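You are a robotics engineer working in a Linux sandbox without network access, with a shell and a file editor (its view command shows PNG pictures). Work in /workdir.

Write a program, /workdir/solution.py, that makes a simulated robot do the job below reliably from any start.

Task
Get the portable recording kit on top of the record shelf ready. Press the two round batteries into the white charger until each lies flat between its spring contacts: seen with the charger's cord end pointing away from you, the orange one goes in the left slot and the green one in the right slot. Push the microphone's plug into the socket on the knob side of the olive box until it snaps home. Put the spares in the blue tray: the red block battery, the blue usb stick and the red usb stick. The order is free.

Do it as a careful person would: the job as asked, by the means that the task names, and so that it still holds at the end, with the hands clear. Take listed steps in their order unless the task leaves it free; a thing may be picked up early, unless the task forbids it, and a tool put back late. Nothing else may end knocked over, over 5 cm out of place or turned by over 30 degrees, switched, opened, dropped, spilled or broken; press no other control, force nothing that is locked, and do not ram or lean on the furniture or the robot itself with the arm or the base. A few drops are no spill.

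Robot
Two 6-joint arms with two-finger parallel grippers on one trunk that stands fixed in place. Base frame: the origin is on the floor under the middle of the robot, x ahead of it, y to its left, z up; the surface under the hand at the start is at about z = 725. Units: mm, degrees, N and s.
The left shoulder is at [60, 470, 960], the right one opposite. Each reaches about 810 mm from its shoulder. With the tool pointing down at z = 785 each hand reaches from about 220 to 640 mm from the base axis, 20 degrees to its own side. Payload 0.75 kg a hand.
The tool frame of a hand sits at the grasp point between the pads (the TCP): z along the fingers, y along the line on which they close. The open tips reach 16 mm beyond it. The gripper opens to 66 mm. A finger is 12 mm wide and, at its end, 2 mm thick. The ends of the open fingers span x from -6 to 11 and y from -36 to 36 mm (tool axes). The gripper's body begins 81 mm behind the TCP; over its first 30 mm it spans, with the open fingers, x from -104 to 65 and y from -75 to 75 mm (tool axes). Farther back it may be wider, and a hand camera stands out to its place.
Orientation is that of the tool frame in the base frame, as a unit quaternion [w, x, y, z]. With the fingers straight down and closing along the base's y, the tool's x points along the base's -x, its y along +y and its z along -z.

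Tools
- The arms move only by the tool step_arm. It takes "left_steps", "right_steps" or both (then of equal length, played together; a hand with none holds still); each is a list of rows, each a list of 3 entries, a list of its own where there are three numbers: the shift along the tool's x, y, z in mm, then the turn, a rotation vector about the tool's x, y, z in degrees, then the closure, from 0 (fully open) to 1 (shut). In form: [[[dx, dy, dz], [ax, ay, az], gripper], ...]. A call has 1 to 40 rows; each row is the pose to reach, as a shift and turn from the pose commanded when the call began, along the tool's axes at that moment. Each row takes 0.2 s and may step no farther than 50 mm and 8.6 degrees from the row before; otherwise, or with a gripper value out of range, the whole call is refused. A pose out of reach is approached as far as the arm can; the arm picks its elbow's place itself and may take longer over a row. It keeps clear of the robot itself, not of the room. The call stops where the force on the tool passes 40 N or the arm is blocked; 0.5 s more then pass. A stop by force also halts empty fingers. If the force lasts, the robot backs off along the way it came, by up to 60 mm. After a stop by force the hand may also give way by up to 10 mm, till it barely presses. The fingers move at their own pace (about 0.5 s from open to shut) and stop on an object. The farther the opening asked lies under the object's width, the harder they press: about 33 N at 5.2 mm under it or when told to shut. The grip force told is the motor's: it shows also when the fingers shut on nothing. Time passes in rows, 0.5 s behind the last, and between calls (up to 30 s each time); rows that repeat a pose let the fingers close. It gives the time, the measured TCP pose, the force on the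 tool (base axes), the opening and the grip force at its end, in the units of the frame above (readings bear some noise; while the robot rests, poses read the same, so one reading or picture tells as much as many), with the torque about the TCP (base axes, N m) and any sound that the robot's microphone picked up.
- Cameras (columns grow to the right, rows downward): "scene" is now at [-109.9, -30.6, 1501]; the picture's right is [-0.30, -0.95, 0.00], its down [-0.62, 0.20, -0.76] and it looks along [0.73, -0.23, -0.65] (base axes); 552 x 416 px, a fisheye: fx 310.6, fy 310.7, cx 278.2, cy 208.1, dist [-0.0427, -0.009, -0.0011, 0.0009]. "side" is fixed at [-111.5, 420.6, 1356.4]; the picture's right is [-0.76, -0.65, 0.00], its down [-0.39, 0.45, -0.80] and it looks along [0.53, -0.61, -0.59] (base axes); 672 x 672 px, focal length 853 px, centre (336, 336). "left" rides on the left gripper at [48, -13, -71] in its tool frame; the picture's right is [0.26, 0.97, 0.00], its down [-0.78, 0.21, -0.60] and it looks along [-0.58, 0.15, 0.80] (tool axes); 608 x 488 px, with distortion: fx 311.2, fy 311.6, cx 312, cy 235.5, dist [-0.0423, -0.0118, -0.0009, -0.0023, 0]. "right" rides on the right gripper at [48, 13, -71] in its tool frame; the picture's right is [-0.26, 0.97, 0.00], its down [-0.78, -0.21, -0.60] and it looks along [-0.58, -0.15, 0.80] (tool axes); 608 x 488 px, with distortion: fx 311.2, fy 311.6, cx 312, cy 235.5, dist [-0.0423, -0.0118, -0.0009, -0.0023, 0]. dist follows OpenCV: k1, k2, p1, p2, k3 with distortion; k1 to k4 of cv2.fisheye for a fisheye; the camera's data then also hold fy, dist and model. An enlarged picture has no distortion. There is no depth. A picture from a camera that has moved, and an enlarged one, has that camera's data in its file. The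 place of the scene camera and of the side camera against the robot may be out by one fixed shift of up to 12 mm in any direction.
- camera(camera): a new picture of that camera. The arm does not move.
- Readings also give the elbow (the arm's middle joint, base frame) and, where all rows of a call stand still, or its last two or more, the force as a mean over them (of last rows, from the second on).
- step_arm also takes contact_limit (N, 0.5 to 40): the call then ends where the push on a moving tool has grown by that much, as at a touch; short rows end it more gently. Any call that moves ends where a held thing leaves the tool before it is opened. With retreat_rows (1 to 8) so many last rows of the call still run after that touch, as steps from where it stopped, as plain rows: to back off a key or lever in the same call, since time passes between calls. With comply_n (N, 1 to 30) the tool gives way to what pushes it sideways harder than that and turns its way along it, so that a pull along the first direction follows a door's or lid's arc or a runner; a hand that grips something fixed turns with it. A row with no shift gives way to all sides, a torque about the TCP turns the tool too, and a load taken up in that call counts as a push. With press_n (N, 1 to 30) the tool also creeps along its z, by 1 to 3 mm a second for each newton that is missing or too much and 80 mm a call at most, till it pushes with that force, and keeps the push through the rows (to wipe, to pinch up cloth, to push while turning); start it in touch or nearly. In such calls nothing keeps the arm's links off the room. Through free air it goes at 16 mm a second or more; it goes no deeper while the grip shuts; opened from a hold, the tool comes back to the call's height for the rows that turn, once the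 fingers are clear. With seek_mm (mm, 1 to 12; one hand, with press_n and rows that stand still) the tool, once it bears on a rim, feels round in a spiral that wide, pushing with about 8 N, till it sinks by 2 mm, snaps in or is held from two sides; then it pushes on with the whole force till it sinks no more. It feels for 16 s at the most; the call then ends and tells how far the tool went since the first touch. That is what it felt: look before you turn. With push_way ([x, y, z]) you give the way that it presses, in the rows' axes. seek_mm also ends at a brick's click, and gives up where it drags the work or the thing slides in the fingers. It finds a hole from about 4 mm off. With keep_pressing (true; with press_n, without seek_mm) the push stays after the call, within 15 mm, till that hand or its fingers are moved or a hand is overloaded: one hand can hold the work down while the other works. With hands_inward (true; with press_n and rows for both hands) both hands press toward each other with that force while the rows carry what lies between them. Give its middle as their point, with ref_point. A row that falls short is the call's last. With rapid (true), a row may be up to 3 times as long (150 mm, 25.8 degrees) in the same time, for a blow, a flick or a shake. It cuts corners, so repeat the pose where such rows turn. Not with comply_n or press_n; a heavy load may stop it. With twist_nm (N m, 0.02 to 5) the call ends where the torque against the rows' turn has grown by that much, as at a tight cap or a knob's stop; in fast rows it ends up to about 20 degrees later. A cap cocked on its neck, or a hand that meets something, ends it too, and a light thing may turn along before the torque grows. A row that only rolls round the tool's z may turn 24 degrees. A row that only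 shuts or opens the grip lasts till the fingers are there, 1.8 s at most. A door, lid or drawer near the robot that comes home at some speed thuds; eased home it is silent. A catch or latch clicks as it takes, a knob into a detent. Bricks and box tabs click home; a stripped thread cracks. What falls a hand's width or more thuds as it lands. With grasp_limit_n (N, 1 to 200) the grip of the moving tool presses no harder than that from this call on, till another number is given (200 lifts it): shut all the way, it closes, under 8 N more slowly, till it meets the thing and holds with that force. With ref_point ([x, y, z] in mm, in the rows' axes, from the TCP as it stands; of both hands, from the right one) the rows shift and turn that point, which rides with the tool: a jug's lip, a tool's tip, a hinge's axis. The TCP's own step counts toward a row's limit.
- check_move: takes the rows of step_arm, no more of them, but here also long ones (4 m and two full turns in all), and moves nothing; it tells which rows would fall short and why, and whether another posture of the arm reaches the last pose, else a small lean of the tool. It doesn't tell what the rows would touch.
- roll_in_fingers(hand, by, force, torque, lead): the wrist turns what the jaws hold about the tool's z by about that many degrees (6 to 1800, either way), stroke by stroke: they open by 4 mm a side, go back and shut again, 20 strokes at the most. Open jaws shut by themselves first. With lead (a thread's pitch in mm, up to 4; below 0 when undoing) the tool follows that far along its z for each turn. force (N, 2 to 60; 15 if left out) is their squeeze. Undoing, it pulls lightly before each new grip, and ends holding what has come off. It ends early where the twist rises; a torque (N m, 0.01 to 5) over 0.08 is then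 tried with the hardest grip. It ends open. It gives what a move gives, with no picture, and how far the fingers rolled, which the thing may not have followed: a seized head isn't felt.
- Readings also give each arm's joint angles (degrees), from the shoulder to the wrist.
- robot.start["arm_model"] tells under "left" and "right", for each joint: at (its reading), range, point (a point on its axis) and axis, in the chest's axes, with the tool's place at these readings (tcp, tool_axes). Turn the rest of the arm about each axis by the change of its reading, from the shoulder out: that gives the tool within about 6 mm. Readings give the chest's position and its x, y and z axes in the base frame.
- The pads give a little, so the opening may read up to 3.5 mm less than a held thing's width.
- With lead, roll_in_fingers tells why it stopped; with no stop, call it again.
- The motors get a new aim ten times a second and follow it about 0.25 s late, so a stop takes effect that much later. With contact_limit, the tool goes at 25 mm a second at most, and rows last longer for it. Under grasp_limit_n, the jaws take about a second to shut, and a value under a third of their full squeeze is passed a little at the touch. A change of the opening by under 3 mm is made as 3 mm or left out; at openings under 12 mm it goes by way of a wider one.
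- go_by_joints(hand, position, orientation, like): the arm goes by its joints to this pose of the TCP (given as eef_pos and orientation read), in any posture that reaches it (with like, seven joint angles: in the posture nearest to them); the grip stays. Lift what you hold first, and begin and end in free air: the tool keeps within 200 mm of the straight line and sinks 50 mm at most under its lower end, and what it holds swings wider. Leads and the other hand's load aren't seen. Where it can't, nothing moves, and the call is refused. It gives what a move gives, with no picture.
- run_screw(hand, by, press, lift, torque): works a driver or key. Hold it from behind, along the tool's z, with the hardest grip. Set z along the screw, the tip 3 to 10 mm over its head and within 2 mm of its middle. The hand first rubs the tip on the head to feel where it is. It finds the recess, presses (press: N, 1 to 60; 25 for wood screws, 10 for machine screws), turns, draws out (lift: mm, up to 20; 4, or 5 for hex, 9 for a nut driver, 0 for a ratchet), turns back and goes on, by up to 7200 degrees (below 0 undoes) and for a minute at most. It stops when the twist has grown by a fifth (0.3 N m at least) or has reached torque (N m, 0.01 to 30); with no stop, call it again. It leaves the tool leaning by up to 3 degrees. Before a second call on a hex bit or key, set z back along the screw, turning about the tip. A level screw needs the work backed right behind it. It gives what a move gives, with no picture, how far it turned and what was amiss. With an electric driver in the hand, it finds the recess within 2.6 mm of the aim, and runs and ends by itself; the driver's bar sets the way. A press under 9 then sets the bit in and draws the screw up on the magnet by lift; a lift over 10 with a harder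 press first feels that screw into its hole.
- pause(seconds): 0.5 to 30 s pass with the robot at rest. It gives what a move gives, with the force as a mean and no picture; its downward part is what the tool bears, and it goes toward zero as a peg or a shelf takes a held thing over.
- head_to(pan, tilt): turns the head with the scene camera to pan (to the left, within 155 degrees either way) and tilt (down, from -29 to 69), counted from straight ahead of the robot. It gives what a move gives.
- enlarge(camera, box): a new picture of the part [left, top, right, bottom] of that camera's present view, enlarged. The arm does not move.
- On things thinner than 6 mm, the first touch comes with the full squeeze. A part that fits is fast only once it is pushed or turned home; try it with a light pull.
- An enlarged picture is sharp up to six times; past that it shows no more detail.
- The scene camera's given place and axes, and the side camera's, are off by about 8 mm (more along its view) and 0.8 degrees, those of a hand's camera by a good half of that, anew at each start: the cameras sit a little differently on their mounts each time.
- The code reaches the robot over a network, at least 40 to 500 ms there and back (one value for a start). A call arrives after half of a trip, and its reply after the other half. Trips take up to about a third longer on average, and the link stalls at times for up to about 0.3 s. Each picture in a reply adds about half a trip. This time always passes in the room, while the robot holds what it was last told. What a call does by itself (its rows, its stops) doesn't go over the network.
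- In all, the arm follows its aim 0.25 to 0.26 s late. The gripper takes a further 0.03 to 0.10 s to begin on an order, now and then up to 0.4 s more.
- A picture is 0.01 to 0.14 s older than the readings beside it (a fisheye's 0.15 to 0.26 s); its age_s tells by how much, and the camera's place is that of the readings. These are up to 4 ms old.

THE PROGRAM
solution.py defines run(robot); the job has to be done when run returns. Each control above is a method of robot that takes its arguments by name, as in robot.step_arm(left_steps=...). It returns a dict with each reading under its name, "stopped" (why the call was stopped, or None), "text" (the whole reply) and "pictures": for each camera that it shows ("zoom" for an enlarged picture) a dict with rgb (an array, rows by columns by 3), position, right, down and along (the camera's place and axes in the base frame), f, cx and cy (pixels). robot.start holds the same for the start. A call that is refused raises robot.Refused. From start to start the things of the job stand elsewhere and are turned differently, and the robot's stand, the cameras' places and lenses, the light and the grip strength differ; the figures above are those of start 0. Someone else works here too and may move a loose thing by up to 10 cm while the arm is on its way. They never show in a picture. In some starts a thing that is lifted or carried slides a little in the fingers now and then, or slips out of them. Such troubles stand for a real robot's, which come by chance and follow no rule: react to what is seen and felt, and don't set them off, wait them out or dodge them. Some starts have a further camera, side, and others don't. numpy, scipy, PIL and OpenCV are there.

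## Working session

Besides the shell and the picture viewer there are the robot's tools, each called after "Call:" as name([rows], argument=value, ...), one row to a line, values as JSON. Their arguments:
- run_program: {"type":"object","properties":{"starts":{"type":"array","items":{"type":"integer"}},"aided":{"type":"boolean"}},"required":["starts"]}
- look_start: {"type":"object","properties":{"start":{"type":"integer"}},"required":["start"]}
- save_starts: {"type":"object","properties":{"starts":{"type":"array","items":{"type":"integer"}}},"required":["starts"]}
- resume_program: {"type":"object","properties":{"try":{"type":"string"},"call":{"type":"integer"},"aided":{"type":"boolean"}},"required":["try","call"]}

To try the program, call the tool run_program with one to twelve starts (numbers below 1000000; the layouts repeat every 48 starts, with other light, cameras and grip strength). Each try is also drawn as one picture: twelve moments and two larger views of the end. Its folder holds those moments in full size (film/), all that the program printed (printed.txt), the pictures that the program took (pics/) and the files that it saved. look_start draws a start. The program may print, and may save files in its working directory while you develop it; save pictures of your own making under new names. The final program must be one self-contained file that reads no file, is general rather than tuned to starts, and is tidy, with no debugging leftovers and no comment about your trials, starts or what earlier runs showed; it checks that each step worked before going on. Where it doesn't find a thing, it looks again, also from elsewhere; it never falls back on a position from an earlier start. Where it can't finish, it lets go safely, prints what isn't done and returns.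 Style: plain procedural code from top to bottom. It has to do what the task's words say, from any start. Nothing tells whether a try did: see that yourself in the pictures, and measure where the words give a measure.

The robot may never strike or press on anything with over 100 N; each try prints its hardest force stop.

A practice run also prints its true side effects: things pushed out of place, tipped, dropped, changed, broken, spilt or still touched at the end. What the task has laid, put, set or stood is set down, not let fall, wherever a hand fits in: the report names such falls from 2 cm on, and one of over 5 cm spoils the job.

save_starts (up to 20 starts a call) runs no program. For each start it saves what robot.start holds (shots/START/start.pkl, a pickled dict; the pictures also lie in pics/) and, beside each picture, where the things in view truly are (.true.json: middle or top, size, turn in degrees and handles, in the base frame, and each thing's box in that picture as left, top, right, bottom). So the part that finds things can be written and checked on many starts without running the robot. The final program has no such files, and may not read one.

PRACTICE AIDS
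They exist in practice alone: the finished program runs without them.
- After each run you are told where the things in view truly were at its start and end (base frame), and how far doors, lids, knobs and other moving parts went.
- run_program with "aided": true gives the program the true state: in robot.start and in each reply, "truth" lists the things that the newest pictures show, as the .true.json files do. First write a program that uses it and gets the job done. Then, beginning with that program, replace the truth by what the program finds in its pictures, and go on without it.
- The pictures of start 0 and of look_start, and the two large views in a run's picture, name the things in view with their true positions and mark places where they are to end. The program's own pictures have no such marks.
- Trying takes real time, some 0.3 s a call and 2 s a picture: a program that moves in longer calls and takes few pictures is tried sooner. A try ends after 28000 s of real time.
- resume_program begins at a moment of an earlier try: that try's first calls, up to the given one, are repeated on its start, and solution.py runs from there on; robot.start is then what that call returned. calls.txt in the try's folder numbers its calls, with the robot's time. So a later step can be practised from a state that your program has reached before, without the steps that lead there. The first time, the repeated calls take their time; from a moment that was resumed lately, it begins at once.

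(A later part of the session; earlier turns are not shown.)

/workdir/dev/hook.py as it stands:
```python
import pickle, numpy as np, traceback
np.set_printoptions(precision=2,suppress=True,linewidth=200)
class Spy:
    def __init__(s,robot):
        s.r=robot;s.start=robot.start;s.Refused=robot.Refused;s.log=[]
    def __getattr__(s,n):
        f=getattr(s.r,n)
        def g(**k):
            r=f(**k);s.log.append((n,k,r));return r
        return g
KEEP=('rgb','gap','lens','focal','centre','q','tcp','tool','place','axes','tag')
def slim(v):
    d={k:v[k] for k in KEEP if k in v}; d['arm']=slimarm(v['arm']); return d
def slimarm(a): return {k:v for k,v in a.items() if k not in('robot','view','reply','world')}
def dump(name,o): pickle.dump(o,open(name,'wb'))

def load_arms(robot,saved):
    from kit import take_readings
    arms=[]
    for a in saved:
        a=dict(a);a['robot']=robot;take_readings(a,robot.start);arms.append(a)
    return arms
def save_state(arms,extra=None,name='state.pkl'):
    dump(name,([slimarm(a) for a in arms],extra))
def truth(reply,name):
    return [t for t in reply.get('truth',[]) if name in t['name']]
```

```bash
cd /workdir && sed -n 1000,1420p dev/kit.py
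```

```text
def tray_places(world, load):
    """Poses (cost, position, rotation) in the tray that are clear of its walls and of what lies in it."""
    tray, half, places = world["things"]["tray"], extent(load), []
    boxes = obstacles(world, load["name"])
    spots = lattice(-48, 48, -24, 24, 0, 0, 6.1)[::2]
    more = any(name not in world["things"] or not in_tray(world, name) for name in SPARES if name != load["name"])
    for yaw in range(0, 360, 15):
        rotation = tray["rotation"] @ spin(yaw)
        reach = np.abs(spin(yaw)) @ half
        outline = lattice(-half[0], half[0], -half[1], half[1], 0, 0, 8)[::2] @ rotation.T
        for spot in spots[np.all(np.abs(spots) + reach < [58, 35.5, 99], axis=1)]:
            position = tray["position"] + tray["rotation"] @ spot + UP * (TRAY_FLOOR - 7 + load["size"][2] / 2)
            points = (outline + position) * [1, 1, 0] + UP * (tray["position"][2] - 2)
            free = gaps(points, boxes).max(2).min()
            if free > 3:
                # Things are kept towards the ends and square to the tray, which leaves room for the others.
                crowding = (60 - abs(spot[0]) + reach[0] / 2) / 6 + abs(wrap(yaw, 90)) / 10
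                places.append((crowding * more + max(0, 9 - free), position, rotation))
    return places


def free_places(world, load, near):
    """Poses (cost, position, rotation) on bare shelf."""
    boxes, places = obstacles(world, load["name"]), []
    for row, column in np.argwhere(world["bare"][::12, ::12]) * 12:
        position = np.r_[MAP_CORNER + [2 * column, 2 * row], world["shelf"] + load["size"][2] / 2]
        if gaps(position[None], boxes)[..., :2].max(2).min() > 42:
            places += [(np.linalg.norm(position - near) / 20, position, spin(yaw)) for yaw in range(0, 360, 30)]
    return places


def goal_places(world, load):
    name = load["name"]
    if name in SLOTS:
        return [(0, *slot_pose(world, name, flip, tilt=BATTERY_TILT)) for flip in (0, 180)]
    if name == "plug":
        return [(0, *plug_pose(world, PIN_LENGTH))]
    return tray_places(world, load)


def placings(world, arm, load, places):
    """Yields the ways in which an arm can bring what it holds to these places, roughly the best first."""
    boxes, ways = obstacles(world, load["name"]), []
    for cost, position, rotation in places:
        pose = holding(load, position, rotation)
        stretch = np.linalg.norm(to_wrist(arm, *pose))
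        if stretch < 600:
            ways.append(dict(cost=cost, guess=cost + max(0, stretch - 565) / 3, pose=pose, position=position,
                             rotation=rotation))
    ways.sort(key=lambda way: way["guess"])
    for first in range(0, min(len(ways), 200), 20):
        batch = [(pose_cost(arm, *way["pose"], load["width"] + 7, boxes), way) for way in ways[first:first + 20]]
        yield from sorted((dict(way, cost=way["cost"] + cost) for cost, way in batch if cost is not None),
                          key=lambda way: way["cost"])


def direct_plan(world, thing, ways):
    """The best of these grasps from which the same arm can bring the thing to its goal, or None."""
    best, places = None, goal_places(world, thing)
    for grasp in [way for way in ways if way["final"] and places]:
        if best and grasp["cost"] + min(place[0] for place in places) > best["cost"] - 1:
            break
        way = next(placings(world, grasp["arm"], grasp["load"], places), None)
        if way and (best is None or grasp["cost"] + way["cost"] < best["cost"]):
            best = dict(grasp, cost=grasp["cost"] + way["cost"], relay=None)
    return best


def plan(world, name):
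    """How to take a thing: straight to its goal, or first to a place from where that can be done better."""
    thing = world["things"][name]
    ways = grasps(world, thing)
    if not any(way["final"] and way["cost"] < 30 for way in ways):
        ways = grasps(world, thing, [*range(-40, 41, 10)] + [90] * (name in SLOTS))
    best = direct_plan(world, thing, ways)
    goal = world["things"][GOALS[name]]
    places = free_places(world, thing, (thing["position"] + goal["position"]) / 2)
    for grasp in ways[:3]:
        if best and best["cost"] < grasp["cost"] + 40:
            break
        for way in islice(placings(world, grasp["arm"], grasp["load"], places), 24):
            there = dict(thing, position=way["position"], rotation=way["rotation"])
            onward = direct_plan(world, there, grasps(world, there))
            cost = grasp["cost"] + way["cost"] + onward["cost"] + 10 if onward else np.inf
            if onward and (best is None or cost < best["cost"]):
                best = dict(grasp, cost=cost, relay=(0, way["position"], way["rotation"]))
    return best


def plug_pose(world, depth):
    """The plug's pose with its pin this deep in the socket."""
    box = world["things"]["box"]
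    rotation = box["rotation"] @ spin(90)
    return box["position"] + box["rotation"] @ SOCKET + rotation[:, 0] * (depth - 43), rotation


def map_shelf(world, views):
    """Notes where the shelf is bare for a good way round, the wall behind its far edge, and what else stands on it."""
    wood = cv2.morphologyEx(top_view(views, "bare", world["shelf"]), cv2.MORPH_OPEN, np.ones((5, 5), np.uint8))
    outline = max(cv2.findContours(wood, cv2.RETR_EXTERNAL, cv2.CHAIN_APPROX_NONE)[0], key=cv2.contourArea)
    middle, sides, angle = cv2.minAreaRect(outline)
    corners = MAP_CORNER + 2 * cv2.boxPoints((middle, sides, angle))
    first, second = corners[np.argsort(corners[:, 0])[2:]]
    axes = spin(wrap(heading(second - first) - 90, 180))
    world["wall"] = (np.r_[(first + second) / 2, world["shelf"]] + axes[:, 0] * 110, axes, (100, 900, 900))
    inner = cv2.boxPoints((middle, (sides[0] - 45, sides[1] - 45), angle)).astype(np.int32)
    world["clutter"] = dark_clutter(views, cv2.fillPoly(np.zeros_like(wood), [inner], 1), world["shelf"])
    wood = cv2.morphologyEx(wood, cv2.MORPH_CLOSE, np.ones((3, 3), np.uint8))
    world["bare"] = cv2.erode(wood, cv2.getStructuringElement(cv2.MORPH_ELLIPSE, (41, 41)), borderValue=0)


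def dark_clutter(views, region, shelf):
    """Boxes, strip by strip, round the tall black things in a region of the map: headphones and microphone."""
    half = CLUTTER_HEIGHT / 2
    mask = cv2.morphologyEx(top_view(views, "black", shelf + half) * region, cv2.MORPH_CLOSE, np.ones((5, 5), np.uint8))
    count, labels = cv2.connectedComponents(mask)
    boxes = []
    for label in range(1, count):
        points = MAP_CORNER + 2 * np.argwhere(labels == label)[:, ::-1]
        if len(points) > 200:
            for strip in np.unique(points[:, 0] // 36):
                inside = points[points[:, 0] // 36 == strip]
                low, high = inside.min(0), inside.max(0)
                boxes.append((np.r_[(low + high) / 2, shelf + half], np.eye(3), np.r_[(high - low) / 2 + 1, half]))
    return boxes


# ---------------------------------------------------------------- moving about

def at(arm, point):
    """Where a point of the tool frame is."""
    position, rotation = tool_pose(arm)
    return position + rotation @ point


def home_in(arm, point, goal, tolerance, tries):
    """Brings a point of the tool frame to a place, in small steps."""
    for _ in range(tries):
        miss = goal - at(arm, point)
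        if np.linalg.norm(miss) < tolerance:
            break
        nudge(arm, 0.8 * miss, point)


def detour(world, arm, q, boxes):
    """How far the hand and its load must go up, and back from the wall, to pass safely in a posture."""
    position, rotation = tool_pose(arm, q)
    points = hand_points(arm["gap"])[0]
    if arm["load"]:
        corners = lattice(-1, 1, -1, 1, -1, 1, 1.5) * extent(arm["load"])
        points = np.r_[points, corners @ arm["load"]["rotation"].T + arm["load"]["position"]]
    points = points @ rotation.T + position
    outside = gaps(points, boxes)
    tops = boxes[0][:, 2] + (np.abs(boxes[1][:, 2]) * boxes[2]).sum(1)
    ground = np.where(outside[1:, :, :2].max(2) < 20, tops[1:, None], 0).max(0, initial=world["shelf"] + 14)
    return max(0, (ground + 16 - points[:, 2]).max()), max(0, 6 - outside[0, :, 0].min())


def travel(world, arm, position, rotation):
    """Goes to a pose, low over the shelf but clear of the things on it. An idle other arm makes way first."""
    goal = posture(arm, position, rotation)
    if goal is None:
        raise Failed("a pose is out of reach")
    for other in world["arms"]:
        if other is not arm and not other["parked"] and not other["load"]:
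            withdraw(world, other)
    if arm["adrift"]:
        anchor(arm, arm["q"] + arm["band"])
    arm["parked"], start, origin = False, arm["q"], tool_pose(arm)[0]
    boxes = obstacles(world, arm["load"]["name"] if arm["load"] else None)
    count = int(max(np.linalg.norm(position - origin) / 22, np.abs(goal - start).max() / 5)) + 3
    postures = [start + (goal - start) * share for share in gentle(count)]
    poses = [tool_pose(arm, q) for q in postures]
    needs = np.array([detour(world, arm, q, boxes) for q in postures])
    heights = np.array([pose[0][2] for pose in poses])
    # The way goes no lower than the straight line, and rises and sinks gradually.
    lifts = np.maximum(needs[:, 0], np.interp(gentle(count), [0, 1], [origin[2], position[2]]) - heights)
    slope = 8 * np.abs(np.subtract.outer(range(count + 1), range(count + 1)))
    lifts, backs = (np.maximum(need - slope, 0).max(1) for need in (lifts, needs[:, 1]))
    path = [start]
    for q, (point, facing), lift, back in zip(postures, poses, lifts, backs):
        shifted = inverse(arm, point + lift * UP - back * world["wall"][1][:, 0], facing, q + arm["offset"])
        raised = q + lift / forward(arm, q)[2][2, 1] * np.array([0, 1, 0, 0, -1, 0])
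        path.append(raised if shifted is None or np.abs(shifted - q).max() > 30 else shifted - arm["offset"])
    rise, sink = (np.linspace(a, b, int(np.abs(b - a).max() / 1.5) + 2)[1:] for a, b in (path[:2], (path[-1], goal)))
    follow(arm, list(rise) + path[2:] + list(sink))


def withdraw(world, arm):
    """Takes an empty hand up and out of the way."""
    if tool_pose(arm)[0][2] < world["shelf"] + 120:
        travel(world, arm, np.array([330.0, 330 * arm["side"], world["shelf"] + 200]), fingers_down(-20 * arm["side"]))
    park(arm)


def viewpoint(world, arm, target, height, yaw, slant):
    """A tool pose from which the camera sees a place over the fingers, or None. It looks `slant` off the vertical."""
    rotation = fingers_down(yaw, slant - 18)
    camera = target + height * (UP - np.tan(np.radians(slant)) * spin(yaw)[:, 0])
    position = camera - rotation @ arm["mount"][0]
    q = posture(arm, position, rotation, 2)
    if q is None or q[2] < 42 or room(position, rotation, 66, obstacles(world)) < 10:
        return None
    return position, rotation


def look_over(world, arm, target, count, height=200):
    """Up to so many views of a place, from different sides. After each search in vain these sides change."""
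    views, bearing = [], heading(target - arm["points"][1]) + wrap(22 * world["misses"], 70)
    for side in (0, 45, -45, 80, -80):
        poses = (viewpoint(world, arm, target, height, bearing + side, slant) for slant in (15, 25, 35, 45))
        pose = next((pose for pose in poses if pose), None)
        if pose and len(views) < count:
            travel(world, arm, *pose)
            if not arm["load"]:
                set_gap(arm, 66)
            views.append(look(arm))
    return views


def nearest_arm(world, position):
    return min(world["arms"], key=lambda arm: np.linalg.norm(position - arm["points"][1]))


# ---------------------------------------------------------------- keeping track of things

def convincing(thing):
    least = 0.45 if thing["name"] in SPARES or thing["name"] in SLOTS else 0.33
    return thing["score"] > least and thing["doubt"] < 1


def note(world, thing):
    """Keeps the pose of a thing that has been seen. What lies in it has moved along."""
    old = world["things"].get(thing["name"], thing)
    swivel = spin(wrap(heading(thing["rotation"][:, 0]) - heading(old["rotation"][:, 0]), 180))
    for other in world["things"].values():
        if GOALS.get(other["name"]) == old["name"] and lies_over(old, other["position"]):
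            other.update(position=thing["position"] + swivel @ (other["position"] - old["position"]),
                         rotation=swivel @ other["rotation"])
    if thing["name"] == "box":                                    # its black front is not another thing
        world["clutter"] = [dark for dark in world["clutter"] if any(abs(within(thing, dark[0]))[:2] > [115, 100])]
    world["things"][thing["name"]] = thing
    world["unsure"].discard(thing["name"])


def settled(world, views, thing):
    """A small thing that turns up within the tray lies on the tray's floor."""
    tray = world["things"].get("tray")
    if tray and thing["name"] in GOALS and np.all(np.abs(within(tray, thing["position"]))[:2] < [60, 38]):
        height = world["shelf"] + TRAY_FLOOR + thing["size"][2] / 2
        if thing["position"][2] < height - 1:
            return fit(views, dict(thing, position=np.r_[thing["position"][:2], height]))
    return thing


def mistaken(world, thing):
    """Whether a fit lies on another thing of the same colour, which fits there about as well."""
    return any(other["name"] != thing["name"] and other["seed"][0] == thing["seed"][0]
               and other["name"] not in world["unsure"] and other["score"] > thing["score"] - 0.15
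               and np.linalg.norm((other["position"] - thing["position"])[:2]) < 14
               for other in world["things"].values())


def identify(world, views, name, raised=False, least=0.0):
    """Looks for a thing anywhere in some views, on the shelf or raised on others; tells whether it was found."""
    fits = []
    for level in (4, 12, 24, 52) if raised else (0,):
        fits += locate(views, name, world["shelf"] + level, LOOSE if raised else LEVEL)
    fits = [settled(world, views, thing) for thing in fits if thing["score"] > 0.25]
    if name == "plug":
        fits = [dict(thing, score=thing["score"] + plug_likeness(views, thing) - 0.6) for thing in fits]
    fits = [thing for thing in fits if convincing(thing) and thing["score"] > least and not mistaken(world, thing)]
    if fits:
        thing = max(fits, key=lambda thing: thing["score"])
        if name == "box" and thing["rotation"][0, 1] < 0:         # its outline is the same both ways round
            thing["rotation"] = thing["rotation"] @ spin(180)
        note(world, thing)
    return bool(fits)


def confirm(world, views, name, freedom=LEVEL):
    """Refines a thing's pose if the views show it near its known place, and tells whether they do."""
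    old = world["things"][name]
    fits = [fit(views, old, reaches, freedom) for reaches in ((4, 2.5, 1.5), (10, 7, 4, 2.5, 1.5))]
    thing = max(fits, key=lambda thing: thing["score"])
    ground = old["position"][2] - old["size"][2] / 2
    if name in [*SPARES, *SLOTS] and thing["score"] < 0.75 and ground < world["shelf"] + 8:
        # It may lie on another side than was thought, or the other way round.
        rivals = (rival for rival in locate(views, name, ground)
                  if rival["score"] > thing["score"] + 0.1 and np.linalg.norm(rival["position"] - old["position"]) < 18)
        thing = next((rival for rival in rivals if convincing(rival) and not mistaken(world, rival)), thing)
    if convincing(thing):
        note(world, thing)
    return convincing(thing)


def recognise(world, views, name):
    """Looks for a thing in its slot, at its known place and anywhere else on the shelf."""
    return (name in SLOTS and "charger" in world["things"] and check_battery(world, views, name)
            or confirm(world, views, name) or identify(world, views, name))


def search(world, name, arm=None):
    """Looks for a thing round its last known place, and then all over the shelf."""
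    old, views = world["things"].get(name), []
    world["unsure"].add(name)
    if old:
        arm = arm or nearest_arm(world, old["position"])
        target = np.r_[old["position"][:2], world["shelf"] + old["size"][2] / 2]
        views = look_over(world, arm, target, 2, 135 if arm["load"] else 200)
        if views and recognise(world, views, name):
            return
        if arm["load"]:
            raise Failed(f"the {name} was not seen")
        if views and name in GOALS and identify(world, views, name, raised=True):
            return
    for arm in world["arms"]:
        for back, aside in ((380, 50), (380, 280), (200, 170)):
            target = np.array([world["wall"][0][0] - back, aside * arm["side"], world["shelf"]])
            views += look_over(world, arm, target, 1, 260)
    if not (identify(world, views, name) or any(identify(world, [view], name, least=0.6) for view in views)
            or name in GOALS and identify(world, views, name, raised=True)):
        world["misses"] += 1
        raise Failed(f"the {name} was not found")


def still_held(world, arm):
    """Whether the hand has its load. One that has slipped out is noted as lying somewhere below."""
    load = arm["load"]
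    if load and arm["gap"] < load["width"] - 4.5:
        thing, arm["load"] = carried(load, *tool_pose(arm)), None
        thing["position"][2] = world["shelf"] + thing["size"][2] / 2
        world["things"][load["name"]] = dict(thing, rotation=spin(heading(thing["rotation"][:, 0])))
        world["unsure"].add(load["name"])
    return arm["load"] is not None


def check_load(world, arm, views, pitches=()):
    """Makes sure that the hand still holds its load. Measures how it lies there, and tells whether that worked."""
    load = arm["load"]
    if not still_held(world, arm):
        raise Failed(f"the {load['name']} slipped out of the hand")
    position, rotation = tool_pose(arm)
    freedom, fits = (3, 0.7, 2, 1 + load["skew"], 8, 1 + load["skew"]), []
    for pitch, reaches in [(0, (4,)), (0, (10, 7, 4))] + [(pitch, (7, 4)) for pitch in pitches]:
        swivel = turn([0, pitch, 0])
        start = dict(load, position=GRIP + swivel @ (load["position"] - GRIP), rotation=swivel @ load["rotation"])
        fits.append(fit(views, carried(start, position, rotation), reaches + (2.5, 1.5, 1), freedom, rotation))
    thing = max(fits, key=lambda thing: thing["score"] + 0.05 * (thing is fits[0]))
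    if thing["score"] > 0.3:
        arm["load"] = dict(thing, position=(thing["position"] - position) @ rotation,
                           rotation=rotation.T @ thing["rotation"])
    return thing["score"] > 0.3


# ---------------------------------------------------------------- taking and setting down

def backed_off(position, rotation):
    return position - HOVER * rotation[:, 2], rotation


def grip(world, name, way):
    """Closes on a thing by a planned grasp. Tells False if a last look shows the thing to lie elsewhere."""
    arm, before = way["arm"], world["things"][name]
    if way["gap"] < arm["gap"]:
        set_gap(arm, way["gap"])
    travel(world, arm, *backed_off(way["position"], way["rotation"]))
    set_gap(arm, way["gap"])
    views = [look(arm)]
    if not (confirm(world, views, name) or recognise(world, views, name)):
        raise Failed(f"the {name} is not where it was")
    thing = world["things"][name]
    swivel = wrap(heading(thing["rotation"][:, 0]) - heading(before["rotation"][:, 0]))
    if np.linalg.norm(thing["position"] - before["position"]) > 6 or abs(swivel) > 8:
        return False
    if np.any(thing["size"] != before["size"]):
        return False
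    rotation = spin(swivel) @ way["rotation"]
    position = thing["position"] + spin(swivel) @ (way["position"] - before["position"])
    move(arm, position + 7 * UP, rotation, pace=9)
    home_in(arm, GRIP, position + rotation @ GRIP + 4 * UP, 1.5, 5)
    if (at(arm, GRIP) - position - rotation @ GRIP)[2] > 7:
        raise Failed(f"the fingers didn't get down beside the {name}")
    home_in(arm, GRIP, position + rotation @ GRIP, 0.9, 3)
    set_gap(arm, 0)
    load = in_hand(thing, *tool_pose(arm))
    if not -4 < arm["gap"] - load["width"] < 2.5 + load["skew"] / 2:
        set_gap(arm, max(way["gap"], arm["gap"] + 6))
        raise Failed(f"the fingers didn't close properly on the {name}")
    arm["load"] = load
    return True


def lift(arm, height=22):
    position, rotation = tool_pose(arm)
    move(arm, position + height * UP, rotation, pace=6, learn=False)


def approach(world, arm, places, target):
    """Carries the load to just before the best of its places, and looks at both the load and the target there."""
    sure = target is None
    for _ in range(4):
        way = next(placings(world, arm, arm["load"], places()), None)
        if way is None:
            raise Failed(f"the {arm['load']['name']} can't be brought to its place")
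        travel(world, arm, way["pose"][0] - 25 * way["pose"][1][:, 2] + 8 * UP, way["pose"][1])
        views = [look(arm)]
        check_load(world, arm, views)
        if sure:
            return way["position"], way["rotation"]
        before = world["things"][target]
        seen = confirm(world, views, target, STEADY if target == "tray" else LEVEL)
        if not seen:
            search(world, target, arm)
        after = world["things"][target]
        sure = np.linalg.norm(after["position"] - before["position"]) < 8
        if seen and sure:
            swivel = after["rotation"] @ before["rotation"].T
            return after["position"] + swivel @ (way["position"] - before["position"]), swivel @ way["rotation"]
    raise Failed(f"the {target} doesn't stay in one place")
```

```bash
cd /workdir && sed -n 1420,1816p dev/kit.py
```

```text
    raise Failed(f"the {target} doesn't stay in one place")


def let_go(world, arm):
    """Opens the fingers a little and draws them off the load."""
    relax(arm)
    position, rotation = tool_pose(arm)
    if arm["load"]:
        world["things"][arm["load"]["name"]], arm["load"] = carried(arm["load"], position, rotation), None
    set_gap(arm, arm["gap"] + 8)
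    move(arm, *backed_off(position, rotation), pace=7, learn=False)


def set_down(world, arm, places, target=None):
    """Sets the load down on the shelf or in the tray, and looks where it lies."""
    position, rotation = approach(world, arm, places, target)
    load = arm["load"]
    move(arm, *holding(load, position + 8 * UP, rotation), pace=8)
    home_in(arm, load["position"], position + 4 * UP, 1.5, 3)
    home_in(arm, load["position"], position - 0.8 * UP, 1.2, 2)
    let_go(world, arm)
    views = [look(arm)]
    if target:
        views += look_over(world, arm, world["things"][target]["position"], 1, 190)
        if not confirm(world, views, target):
            search(world, target)
    world["things"][load["name"]].update(position=position, rotation=rotation)
    if not confirm(world, views, load["name"]):
        search(world, load["name"])


# ---------------------------------------------------------------- the batteries

def seat_battery(world, arm):
    """Lowers the battery into its slot, its end first against the contact at the cord end, and presses it flat."""
    name = arm["load"]["name"]
    _, rotation = approach(world, arm, lambda: goal_places(world, arm["load"]), "charger")
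    load = arm["load"]
    move(arm, *holding(load, slot_pose(world, name, along=-2, above=18)[0], rotation), pace=6)
    for along, above, tolerance, tries in ((-2, 15, 1.0, 5), (-1.5, 9, 1.0, 3), (2.5, 5.5, 1.0, 2), (2, -1, 1.5, 2)):
        home_in(arm, load["position"], slot_pose(world, name, along=along, above=above)[0], tolerance, tries)
    bear(arm, load["position"], -6 * UP)
    let_go(world, arm)
    views = [look(arm)]
    for count, height in ((1, 130), (3, 160)):
        views += look_over(world, arm, slot_pose(world, name)[0], count, height)
        if not (confirm(world, views, "charger") and check_battery(world, views, name)):
            raise Failed(f"the {name} was not seen on the charger")
        if in_slot(world, name):
            break


def check_battery(world, views, name):
    """Measures how a battery lies in its slot or elsewhere on the charger, and tells whether it shows there at all."""
    old, charger = world["things"][name], world["things"]["charger"]
    # On the white charger the pale end doesn't show, so the battery is taken to point the way it did before.
    position, rotation = slot_pose(world, name, 0 if old["rotation"][:, 0] @ charger["rotation"][:, 0] > 0 else 180)
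    starts = [(position, rotation)] + [(point + 6 * axes[:, 0], axes)
                                       for point, axes in spot(views, old, world["shelf"] + 22)
                                       if axes[:, 0] @ old["rotation"][:, 0] > 0 and lies_over(charger, point)]
    # The charger also shines on the battery's flanks, so that less of them shows the colour.
    sleeve = dict(old, position=position, rotation=rotation, parts=[(old["seed"][0], ("sleeve", -24.3, 12.5, 6.3))])
    flat = fit(views, sleeve, (3, 2, 1.5), (2, 2, 0.3, 0.01, 0.5, 2), rotation)
    free = max((fit(views, dict(sleeve, position=point, rotation=axes), (8, 5, 2.5, 1.5), ASKEW, axes)
                for point, axes in starts), key=lambda thing: thing["score"])
    thing = free if free["score"] > flat["score"] + 0.08 else flat
    seen = thing["score"] > (0.3 if thing is flat else 0.45)
    if seen:
        note(world, dict(thing, parts=old["parts"]))
    return seen


def in_slot(world, name):
    thing = world["things"][name]
    position, rotation = slot_pose(world, name)
    along, aside, above = (thing["position"] - position) @ rotation
    return abs(along) < 4 and abs(aside) < 3.5 and -5 < above + 25 * abs(thing["rotation"][2, 0]) < 3.2


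# ---------------------------------------------------------------- the plug

NOSE = np.array([18.0, 0.0, 0.0])               # front of the plug's body, in its own frame


def snapped(world):
    return any("snap" in arm["sounds"] for arm in world["arms"])


def box_is_backed(world):
    box = world["things"]["box"]
    return "backed" in world and abs(within(box, world["backed"])[1]) < 8


def back_the_box(world, arm):
    """Slides the light box back until the wall holds it, so that it can take the push of the plug."""
    tip = np.array([0.0, 0.0, 16.0])
    search(world, "box", arm)
    box = world["things"]["box"]
    world.setdefault("home", box["position"])
    way = box["rotation"][:, 1]
    rotation = fingers_down(heading(way), 30)
    start = box["position"] + box["rotation"] @ [5, -64, 6] - rotation @ tip
    set_gap(arm, 0)
    travel(world, arm, start - 35 * way + 15 * UP, rotation)
    move(arm, start - 10 * way, rotation, pace=8)
    home_in(arm, tip, start - 8 * way + rotation @ tip, 1.5, 3)
    to_edge = max(0, int(gaps(box["position"][None], obstacles(world))[0, 0, 0]) - 76)
    move(arm, start + to_edge * way, rotation, pace=4, learn=False)
    reached = [(tool_pose(arm)[0] - start) @ way]
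    for distance in range(to_edge + 4, to_edge + 60, 4):
        try:
            move(arm, start + distance * way, rotation, pace=99, learn=False)
        except Stopped:
            break
        reached.append((tool_pose(arm)[0] - start) @ way)
        if distance - reached[-1] > 9 and reached[-1] - reached[-3:][0] < 2.5:
            break
    else:
        raise Failed("no wall was felt behind the box")
    relax(arm)
    move(arm, tool_pose(arm)[0] - 35 * way + 15 * UP, rotation, pace=8, learn=False)
    world["things"]["box"] = dict(box, position=box["position"] + reached[-1] * way)
    search(world, "box", arm)
    world["backed"] = world["things"]["box"]["position"]


def socket_shift(world, view):
    """How far from its known place, across the line of sight, a view shows the socket; None if it doesn't."""
    box, view = world["things"]["box"], dict(view, free=np.ones(view["rgb"].shape[:2], np.float32))
    mouth, facing = box["position"] + box["rotation"] @ SOCKET, plug_pose(world, 0)[1]
    fits = [fit([view], dict(SOCKET_MODEL, position=mouth + view["axes"] @ [across, down, 0], rotation=facing),
                (4, 2.5, 1.5, 1, 0.6), (5, 5, 0.01, 0.01, 0.01, 0.01), view["axes"])
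            for across, down in product((0, -5, 5), repeat=2)]
    socket = max(fits, key=lambda thing: thing["score"])
    return socket["position"] - mouth if socket["score"] > 0.45 else None


def side_views(world, arm):
    """The other hand's enlarged view of the held plug and the socket, if it can get one."""
    helper = next(other for other in world["arms"] if other is not arm)
    position, rotation = plug_pose(world, -10)
    target, bearing = position + rotation @ NOSE, heading(rotation[:, 0])
    poses = (viewpoint(world, helper, target, 185, bearing - angle * helper["side"], slant)
             for angle, slant in product((65, 55, 45), (52, 58, 63)))
    pose = next((pose for pose in poses if pose), None)
    if pose is None:
        return []
    travel(world, helper, *pose)
    set_gap(helper, 66)
    view = look_closer(helper, target, 115)
    withdraw(world, helper)
    shift = socket_shift(world, view)
    if shift is None:
        return []
    # The view is shifted to agree on the socket, and the fingers that hide things in it are the holder's.
    position, rotation = tool_pose(arm)
    return [dict(view, place=view["place"] - shift, tcp=position, tool=rotation, gap=arm["gap"])]


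def aim_plug(world, arm):
    """Measures the socket from where it shows beside the fingers, and then the plug, held just before it."""
    box = world["things"]["box"]
    mouth = box["position"] + box["rotation"] @ SOCKET
    for depth, aside in ((18, 27), (10, 40)):
        position, rotation = plug_pose(world, depth)
        travel(world, arm, *holding(arm["load"], position + rotation @ [0, aside * arm["side"], 55], rotation))
        view = look_closer(arm, mouth, 100)
        shift = socket_shift(world, view)
        if shift is not None:
            break
    else:
        raise Failed("the socket was not seen")
    ray = mouth + shift - view["place"]
    box["position"] = box["position"] + shift - ray * shift[2] / ray[2]
    travel(world, arm, *holding(arm["load"], *plug_pose(world, -22)))
    return check_load(world, arm, [look(arm)] + side_views(world, arm), (-12, 12))


def push_plug(world, arm, bias, force):
    """Guides the pin into the socket until the plug's body touches squarely, and then pushes hard."""
    load, (position, rotation) = arm["load"], plug_pose(world, 0)
    position, way = position + rotation @ bias, rotation[:, 0]
    nose, line = load["position"] + load["rotation"] @ NOSE, position + rotation @ NOSE
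    move(arm, *holding(load, position - 8 * way, rotation), pace=4)
    for depth in (-4, 4, 12, 18):
        home_in(arm, nose, line + depth * way, 1.0, 3)
    for _ in range(3):
        home_in(arm, nose, line + (PIN_LENGTH - 3) * way, 0.8, 3)
        nudge(arm, line + (PIN_LENGTH + 0.3) * way - at(arm, nose), nose, learn=False)
        if np.linalg.norm(np.cross(at(arm, nose) - line, way)) < 1.1:
            break
    bear(arm, nose, force * way - 2 * UP)


def plug_in(world, arm):
    """Pushes the held plug home. Further pushes are aimed afresh, and vary a little in force and place."""
    for pushes, (bias, force) in enumerate(((0, 27), (0, 29), (1.1, 31), (-1.1, 31))):
        if not aim_plug(world, arm) and pushes:
            raise Failed("the plug has turned in the fingers")
        push_plug(world, arm, np.array([0, -arm["side"], 1]) * bias, force)
        if snapped(world):
            return
        move(arm, *holding(arm["load"], *plug_pose(world, -22)), pace=6, learn=False)
    raise Failed("the plug didn't snap home")


def draw_box_back(world, arm):
    """Draws the box to its own place by the plug, which also tries the plug's hold."""
    box, (position, rotation) = world["things"]["box"], tool_pose(arm)
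    way = box["rotation"][:, 1]
    move(arm, position + (within(box, world["home"])[1] - 4) * way, rotation, pace=4, learn=False)
    box["position"] = box["position"] + (tool_pose(arm)[0] - position) * [1, 1, 0]
    let_go(world, arm)
    check_plug(world, look_over(world, arm, (box["position"] + plug_pose(world, 0)[0]) / 2, 2))


def check_plug(world, views):
    """Finds the box in the views, and makes sure that the plug sits in its socket."""
    if not (confirm(world, views, "box") or identify(world, views, "box")):
        search(world, "box")
    position, rotation = plug_pose(world, PIN_LENGTH)
    body = dict(world["things"]["plug"], position=position, rotation=rotation)
    plug = fit(views, dict(body, parts=body["parts"][:1]), (6, 4, 2.5, 1.5), (5, 5, 1, 0.01, 2, 5), rotation)
    note(world, dict(plug, parts=body["parts"]))
    if plug["score"] < 0.25 and identify(world, views, "plug"):
        for arm in world["arms"]:
            arm["sounds"] = ""


def plugged(world):
    return snapped(world) and np.linalg.norm(world["things"]["box"]["position"] - world["home"]) < 30


# ---------------------------------------------------------------- the job

# The red stick goes first while the tray is empty. The tall block battery would stand in the hand's way there.
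WAITING = {"red usb stick": -60, "block battery": 45}


def copies(views):
    """The survey's views with their arms' common wood tones. What is worked out from a copy is dropped with it."""
    return [dict(view, wood=view["arm"]["wood"]) for view in views]


def get_bearings(world):
    """Calibrates the arms and finds the things."""
    views = survey(world["arms"], 0)
    try:
        world["shelf"] = calibrate(world["arms"], views)
    except Failed as trouble:
        print(trouble)
        views = survey(world["arms"], np.array([25, -50, -10]))
        world["shelf"] = calibrate(world["arms"], views)
    map_shelf(world, copies(views))
    for name in MODELS:
        identify(world, copies(views), name)


def is_done(world, name):
    if world["unsure"] & {name, GOALS[name]}:
        return False
    return in_slot(world, name) if name in SLOTS else in_tray(world, name) if name in SPARES else plugged(world)


def next_move(world, names):
    """The first of these things that can be taken well, else the least awkward one. The plug waits for the others.

    A thing whose place is in doubt comes first, with no plan.
    """
    for name in names:
        if world["unsure"] & {name, GOALS[name]}:
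            return name, None
    options = []
    for name in names:
        way = plan(world, name) if name != "plug" or not options else None
        if way:
            options.append((way["cost"] + WAITING.get(name, 0), name, way))
            if options[-1][0] < 28:
                break
    return min(options)[1:] if options else (names[0], None)


def find_again(world, name):
    """Looks for a thing and for its goal."""
    if not world["unsure"] & {name, GOALS[name]}:
        raise Failed(f"there is no way to take the {name}")
    if GOALS[name] in world["unsure"]:
        search(world, GOALS[name])
    if name == "plug" and snapped(world):
        check_plug(world, look_over(world, nearest_arm(world, world["home"]), plug_pose(world, PIN_LENGTH)[0], 2))
    elif name in world["unsure"]:
        search(world, name)


def bring(world, name, way):
    """Takes one thing and brings it to its goal, or to a place from where that can be done."""
    arm = way["arm"]
    if name == "plug" and not (way["relay"] or snapped(world) or box_is_backed(world)):
        back_the_box(world, arm)
    elif not grip(world, name, way):
        print(f"the {name} has been moved")
    elif name == "plug" and snapped(world):
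        draw_box_back(world, arm)
    else:
        lift(arm)
        if way["relay"]:
            set_down(world, arm, lambda: [way["relay"]])
        elif name in SLOTS:
            seat_battery(world, arm)
        elif name in SPARES:
            set_down(world, arm, lambda: tray_places(world, arm["load"]), "tray")
        else:
            plug_in(world, arm)
            draw_box_back(world, arm)


def put_aside(world, arm):
    """Sets the load down on bare shelf nearby."""
    lift(arm, 10)
    if arm["load"]["name"] == "plug":
        position, rotation = tool_pose(arm)
        move(arm, position - 45 * world["things"]["box"]["rotation"][:, 1], rotation, pace=8, learn=False)
    load, here = arm["load"], carried(arm["load"], *tool_pose(arm))
    set_down(world, arm, lambda: [(cost + np.linalg.norm(turn_of(rotation @ here["rotation"].T)) / 10, point, rotation)
                                  for cost, point, rotation in free_places(world, load, here["position"])])


def lower(world, arm):
    """Lowers the load until it rests on whatever is below."""
    position, rotation = tool_pose(arm)
    above = at(arm, arm["load"]["position"])[2] - arm["load"]["size"][2] / 2 - world["shelf"]
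    for depth in np.arange(4, above + 4, 4):
        move(arm, position - depth * UP, rotation, pace=99, learn=False)
        if tool_pose(arm)[0][2] > position[2] - depth + 9:
            break


def recover(world):
    """After a step has gone wrong: frees the hands without letting anything fall, and takes them off the shelf."""
    for arm in world["arms"]:
        if arm["parked"]:
            continue
        attempt(world, relax, arm)
        for way_out in (put_aside, lower):
            if still_held(world, arm) and not (arm["load"]["name"] == "plug" and snapped(world)):
                attempt(world, way_out, world, arm)
        if arm["load"] or tool_pose(arm)[0][2] < world["shelf"] + 45:
            attempt(world, let_go, world, arm)


def attempt(world, step, *arguments):
    """Runs a step and tells whether it worked."""
    try:
        step(*arguments)
    except (Failed, world["robot"].Refused) as trouble:
        print(trouble)
        return False
    return True


def review(world):
    """Looks once more at what has been put into the charger and the tray."""
    for goal in ("charger", "tray"):
        names = [name for name in GOALS if GOALS[name] == goal and is_done(world, name)]
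        if names:
            place = world["things"][goal]["position"]
            views = look_over(world, nearest_arm(world, place), place, 2, 160)
            world["unsure"].update(names + [goal])
            if confirm(world, views, goal):
                for name in names:
                    (check_battery if name in SLOTS else confirm)(world, views, name)


def work(world, tries):
    """Goes on until each thing is at its goal or has used up its tries."""
    while names := [name for name in GOALS if tries[name] and not is_done(world, name)]:
        name, way = next_move(world, names)
        tries[name] -= 1
        if not (attempt(world, bring, world, name, way) if way else attempt(world, find_again, world, name)):
            tries[name] = max(0, tries[name] - 1)
            recover(world)
            world["unsure"].update([name, GOALS[name]])


def run(robot):
    arms = [make_arm(robot, name) for name in ("left", "right")]
    world = dict(robot=robot, arms=arms, things={}, unsure=set(MODELS), misses=0)
    if attempt(world, get_bearings, world):
        tries = dict.fromkeys(GOALS, 16)
        work(world, tries)
        attempt(world, review, world)
        work(world, tries)
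        for arm in arms:
            if not arm["parked"]:
                attempt(world, withdraw, world, arm)
    undone = [f"the {name} is not in the {goal}" for name, goal in GOALS.items() if not is_done(world, name)]
    print("Not done: " + "; ".join(undone) if undone else "The recording kit is ready.")
```

```bash
cd /workdir && cat dev/full.py && cat dev/main.py | head -120 && cmp dev/full.py solution.py && ls runs | tail -5
```

```text
import sys
sys.path.insert(0,'/workdir/dev')
from main import *
import builtins,io
def run(robot):
    guarded(kit.run,robot)
import sys,time,traceback,os
sys.path.insert(0,'/workdir/dev')
import kit
from show import *
from hook import Spy,slim,slimarm,dump
S=dict(n=0,views=[],base=0,tr=[],pic=0)
import builtins
def print(*a,**k):
    with open('log.txt','a') as f: builtins.print(*a,**k,file=f)
def kit_print(*a):
    print(S['n'],'!!',*a)
    if not str(a[0]).startswith('calibration'): builtins.print(S['n'],*a)
kit.print=kit_print
def drop(f,k):
    """practice only: lets the load go part way through a long move"""
    key=next(iter(k));rows=k[key];arm=S['armed']
    if key!=arm['name']+'_steps' or len(rows)<9 or not arm['load']: return None
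    S['armed']=None;cut=int(S['rng'].uniform(.15,1)*(len(rows)-2))+2
    rows=[list(r) for r in rows[:cut]]
    for r in rows[-2:]: r[2]=1-(arm['gap']+9)/66
    r=f(**{key:rows});S['n']+=1
    r=f(**{key:[[[0,0,0],[0,0,0],1]]*3});r['stopped']='let go for practice'
    kit_print('DROP',arm['load']['name'],'row',cut,len(k[key]),np.round(r[arm['name']+'_eef_pos']))
    return r
class Rob(Spy):
    def __getattr__(s,n):
        f=getattr(s.r,n)
        def g(**k):
            r=(drop(f,k) if n=='step_arm' and S.get('armed') else None) or f(**k);S['n']+=1;S['t']=r.get('t',S.get('t'))
            if r.get('truth'): S['tr']=r['truth']
            if r.get('stopped') or r.get('heard'):
                h='left' if 'left_steps' in k or k.get('hand')=='left' else 'right'
                print('   #',S['n'],n,str(r.get('stopped'))[:75],r.get('heard'),np.round(r[h+'_eef_pos']),np.round(r[h+'_wrist_force']),np.round(r[h+'_joint angles']),len(k.get(h+'_steps',[])))
            return r
        return g
def wrap_fn(name,after=None,before=None):
    f=getattr(kit,name)
    def g(*a,**k):
        if before: before(*a,**k)
        r=f(*a,**k)
        if after: after(r,*a,**k)
        return r
    setattr(kit,name,g)
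def e(t):
    try: return err(t,S['tr'])
    except Exception: return None
def show(views,things,tag):
    for v in views[:3]:
        im=draw(v,things);cv2.putText(im,'%d %s'%(S['n'],tag),(8,24),0,.8,(0,255,255),2);cv2.imwrite('v%03d.jpg'%S['pic'],im);S['pic']+=1
def on_view(v,*a):
    d=slim(v);d['wood']=v.get('wood');d['n']=S['n'];d['truth']=S['tr'];d['load']=v['arm']['load'];S['views'].append(d)
wrap_fn('look',on_view);wrap_fn('look_closer',on_view)
def on_confirm(r,w,views,name,*a,**k):
    t=w['things'].get(name)
    print('  ',S['n'],'see',name,r,'%.2f %.2f'%(t.get('score',0),t.get('doubt',0)) if t else '',t['position'] if t else '',e(t) if t else '')
    if len(views)<22: show(views,[t] if t else [],name+' '+str(r))
wrap_fn('confirm',on_confirm);wrap_fn('identify',on_confirm)
def pre_load(w,arm,views,*a): S['old']=arm['load']
def on_load(r,w,arm,views,*a):
    l=arm['load'];t=carried(l,*tool_pose(arm))
    print('  ',S['n'],'load %.2f'%l['score'],l['position'],'moved',l['position']-S['old']['position'],turn_of(l['rotation']@S['old']['rotation'].T),'err',e(t),'gap',arm['gap'],'tilt %.1f'%(90+np.degrees(np.arcsin(t['rotation'][2,0]))),[x[2] for x in tru('microphone plug')] if t['name']=='plug' else '');show(views[-2:],[t],'load')
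wrap_fn('check_load',on_load,pre_load)
def on_batt(r,w,views,name):
    if not r: return
    t=w['things'][name];p,R=slot_pose(w,name);print('  ',S['n'],'slot %.2f'%t['score'],(t['position']-p)@R,round(t['rotation'][2,0],3),kit.in_slot(w,name),[(a['centre'],a['tilt']) for a in true_of(S['tr'],name)]);show(views,[t],'slot')
wrap_fn('check_battery',on_batt)
def describe(p):
    R=p['rotation'];return '%s c%.0f y%.0f l%.0f g%.0f %s'%(p['arm']['name'][0],p['cost'],heading(np.cross(R[:,1],UP)),-np.degrees(np.arcsin(R[2,0])),p['gap'],'' if p['relay'] is None else 'RELAY '+str(p['relay'][1][:2].round()))
def snap(w):
    d=dict(w);d.pop('robot',0);d['arms']=[slimarm(a) for a in w['arms']];dump('snap%d.pkl'%S['n'],d)
def pre_bring(w,name,way): print(S['n'],'t',S.get('t'),'BRING',name,describe(way))
wrap_fn('bring',None,pre_bring)
wrap_fn('next_move',None,lambda w,n:snap(w))
for f in('plug_in','seat_battery'): wrap_fn(f,None,lambda w,arm,f=f:(snap(w),print('  ',S['n'],f)))
def tru(*keys): return [(x['centre'],x['yaw'],x['tilt']) for k in keys for x in S['tr'] if k in x['name'] and 'centre' in x]
def on_aim(r,w,arm):
    b=w['things']['box'];p,R=plug_pose(w,0);t=dict(SOCKET_MODEL,position=b['position']+b['rotation']@SOCKET,rotation=R)
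    print('  ',S['n'],'socket',t['position'],tru('input socket'))
wrap_fn('aim_plug',on_aim)
def on_shift(r,w,v):
    b=w['things']['box'];p,R=plug_pose(w,0);t=dict(SOCKET_MODEL,position=b['position']+b['rotation']@SOCKET+(0 if r is None else r),rotation=R)
    print('  ',S['n'],'shift',v['arm']['name'],r);show([dict(v)],[t],'socket')
wrap_fn('socket_shift',on_shift)
def pre_bear(arm,point,force):
    if abs(force[2])<5: print('  ',S['n'],'push',at(arm,point),tru('microphone plug','input socket'))
def on_bear(r,arm,point,force):
    if abs(force[2])<5: print('  ',S['n'],'pushed',at(arm,point),tru('microphone plug','input socket'))
wrap_fn('bear',on_bear,pre_bear)
def on_plug(r,w,views):
    t=w['things']['plug'];print('  ',S['n'],'plug sits %.2f'%t['score'],e(t),kit.plugged(w));show(views,[t],'plug')
wrap_fn('check_plug',on_plug)
def load_world(robot,path):
    w=pickle.load(open(path,'rb'));S['n']=int(path.split('snap')[-1][:-4])
    w['robot']=robot;w.setdefault('unsure',set());w.setdefault('misses',0)
    for a in w['arms']: a['robot']=robot;a.setdefault('sounds','');take_readings(a,robot.start)
    for t in list(w['things'].values())+[a['load'] for a in w['arms'] if a['load']]:
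        m=[k for k in MODELS[t['name']] if np.allclose(k['size'],t['size'])];t['parts']=m[0]['parts'];t['seed']=m[0]['seed']
    return w
def guarded(f,robot):
    t0=time.time()
    try: f(Rob(robot))
    except Exception: kit_print(traceback.format_exc()[-900:])
    finally:
        print('t',S.get('t'))
        dump('views.pkl',S['views']);print('calls',S['n'],'real',round(time.time()-t0))
def with_drops(share):
    S['rng']=np.random.default_rng(int(os.getcwd().split('start')[-1]))
    S['todo']={n for n in GOALS if S['rng'].random()<share}
    def arm_it(w,arm,*a):
        if arm['load']['name'] in S['todo']: S['todo'].discard(arm['load']['name']);S['armed']=arm
    wrap_fn('approach',None,arm_it);wrap_fn('plug_in',None,arm_it)
061_start108
061_start109
061_start110
061_start111
061_start98
```

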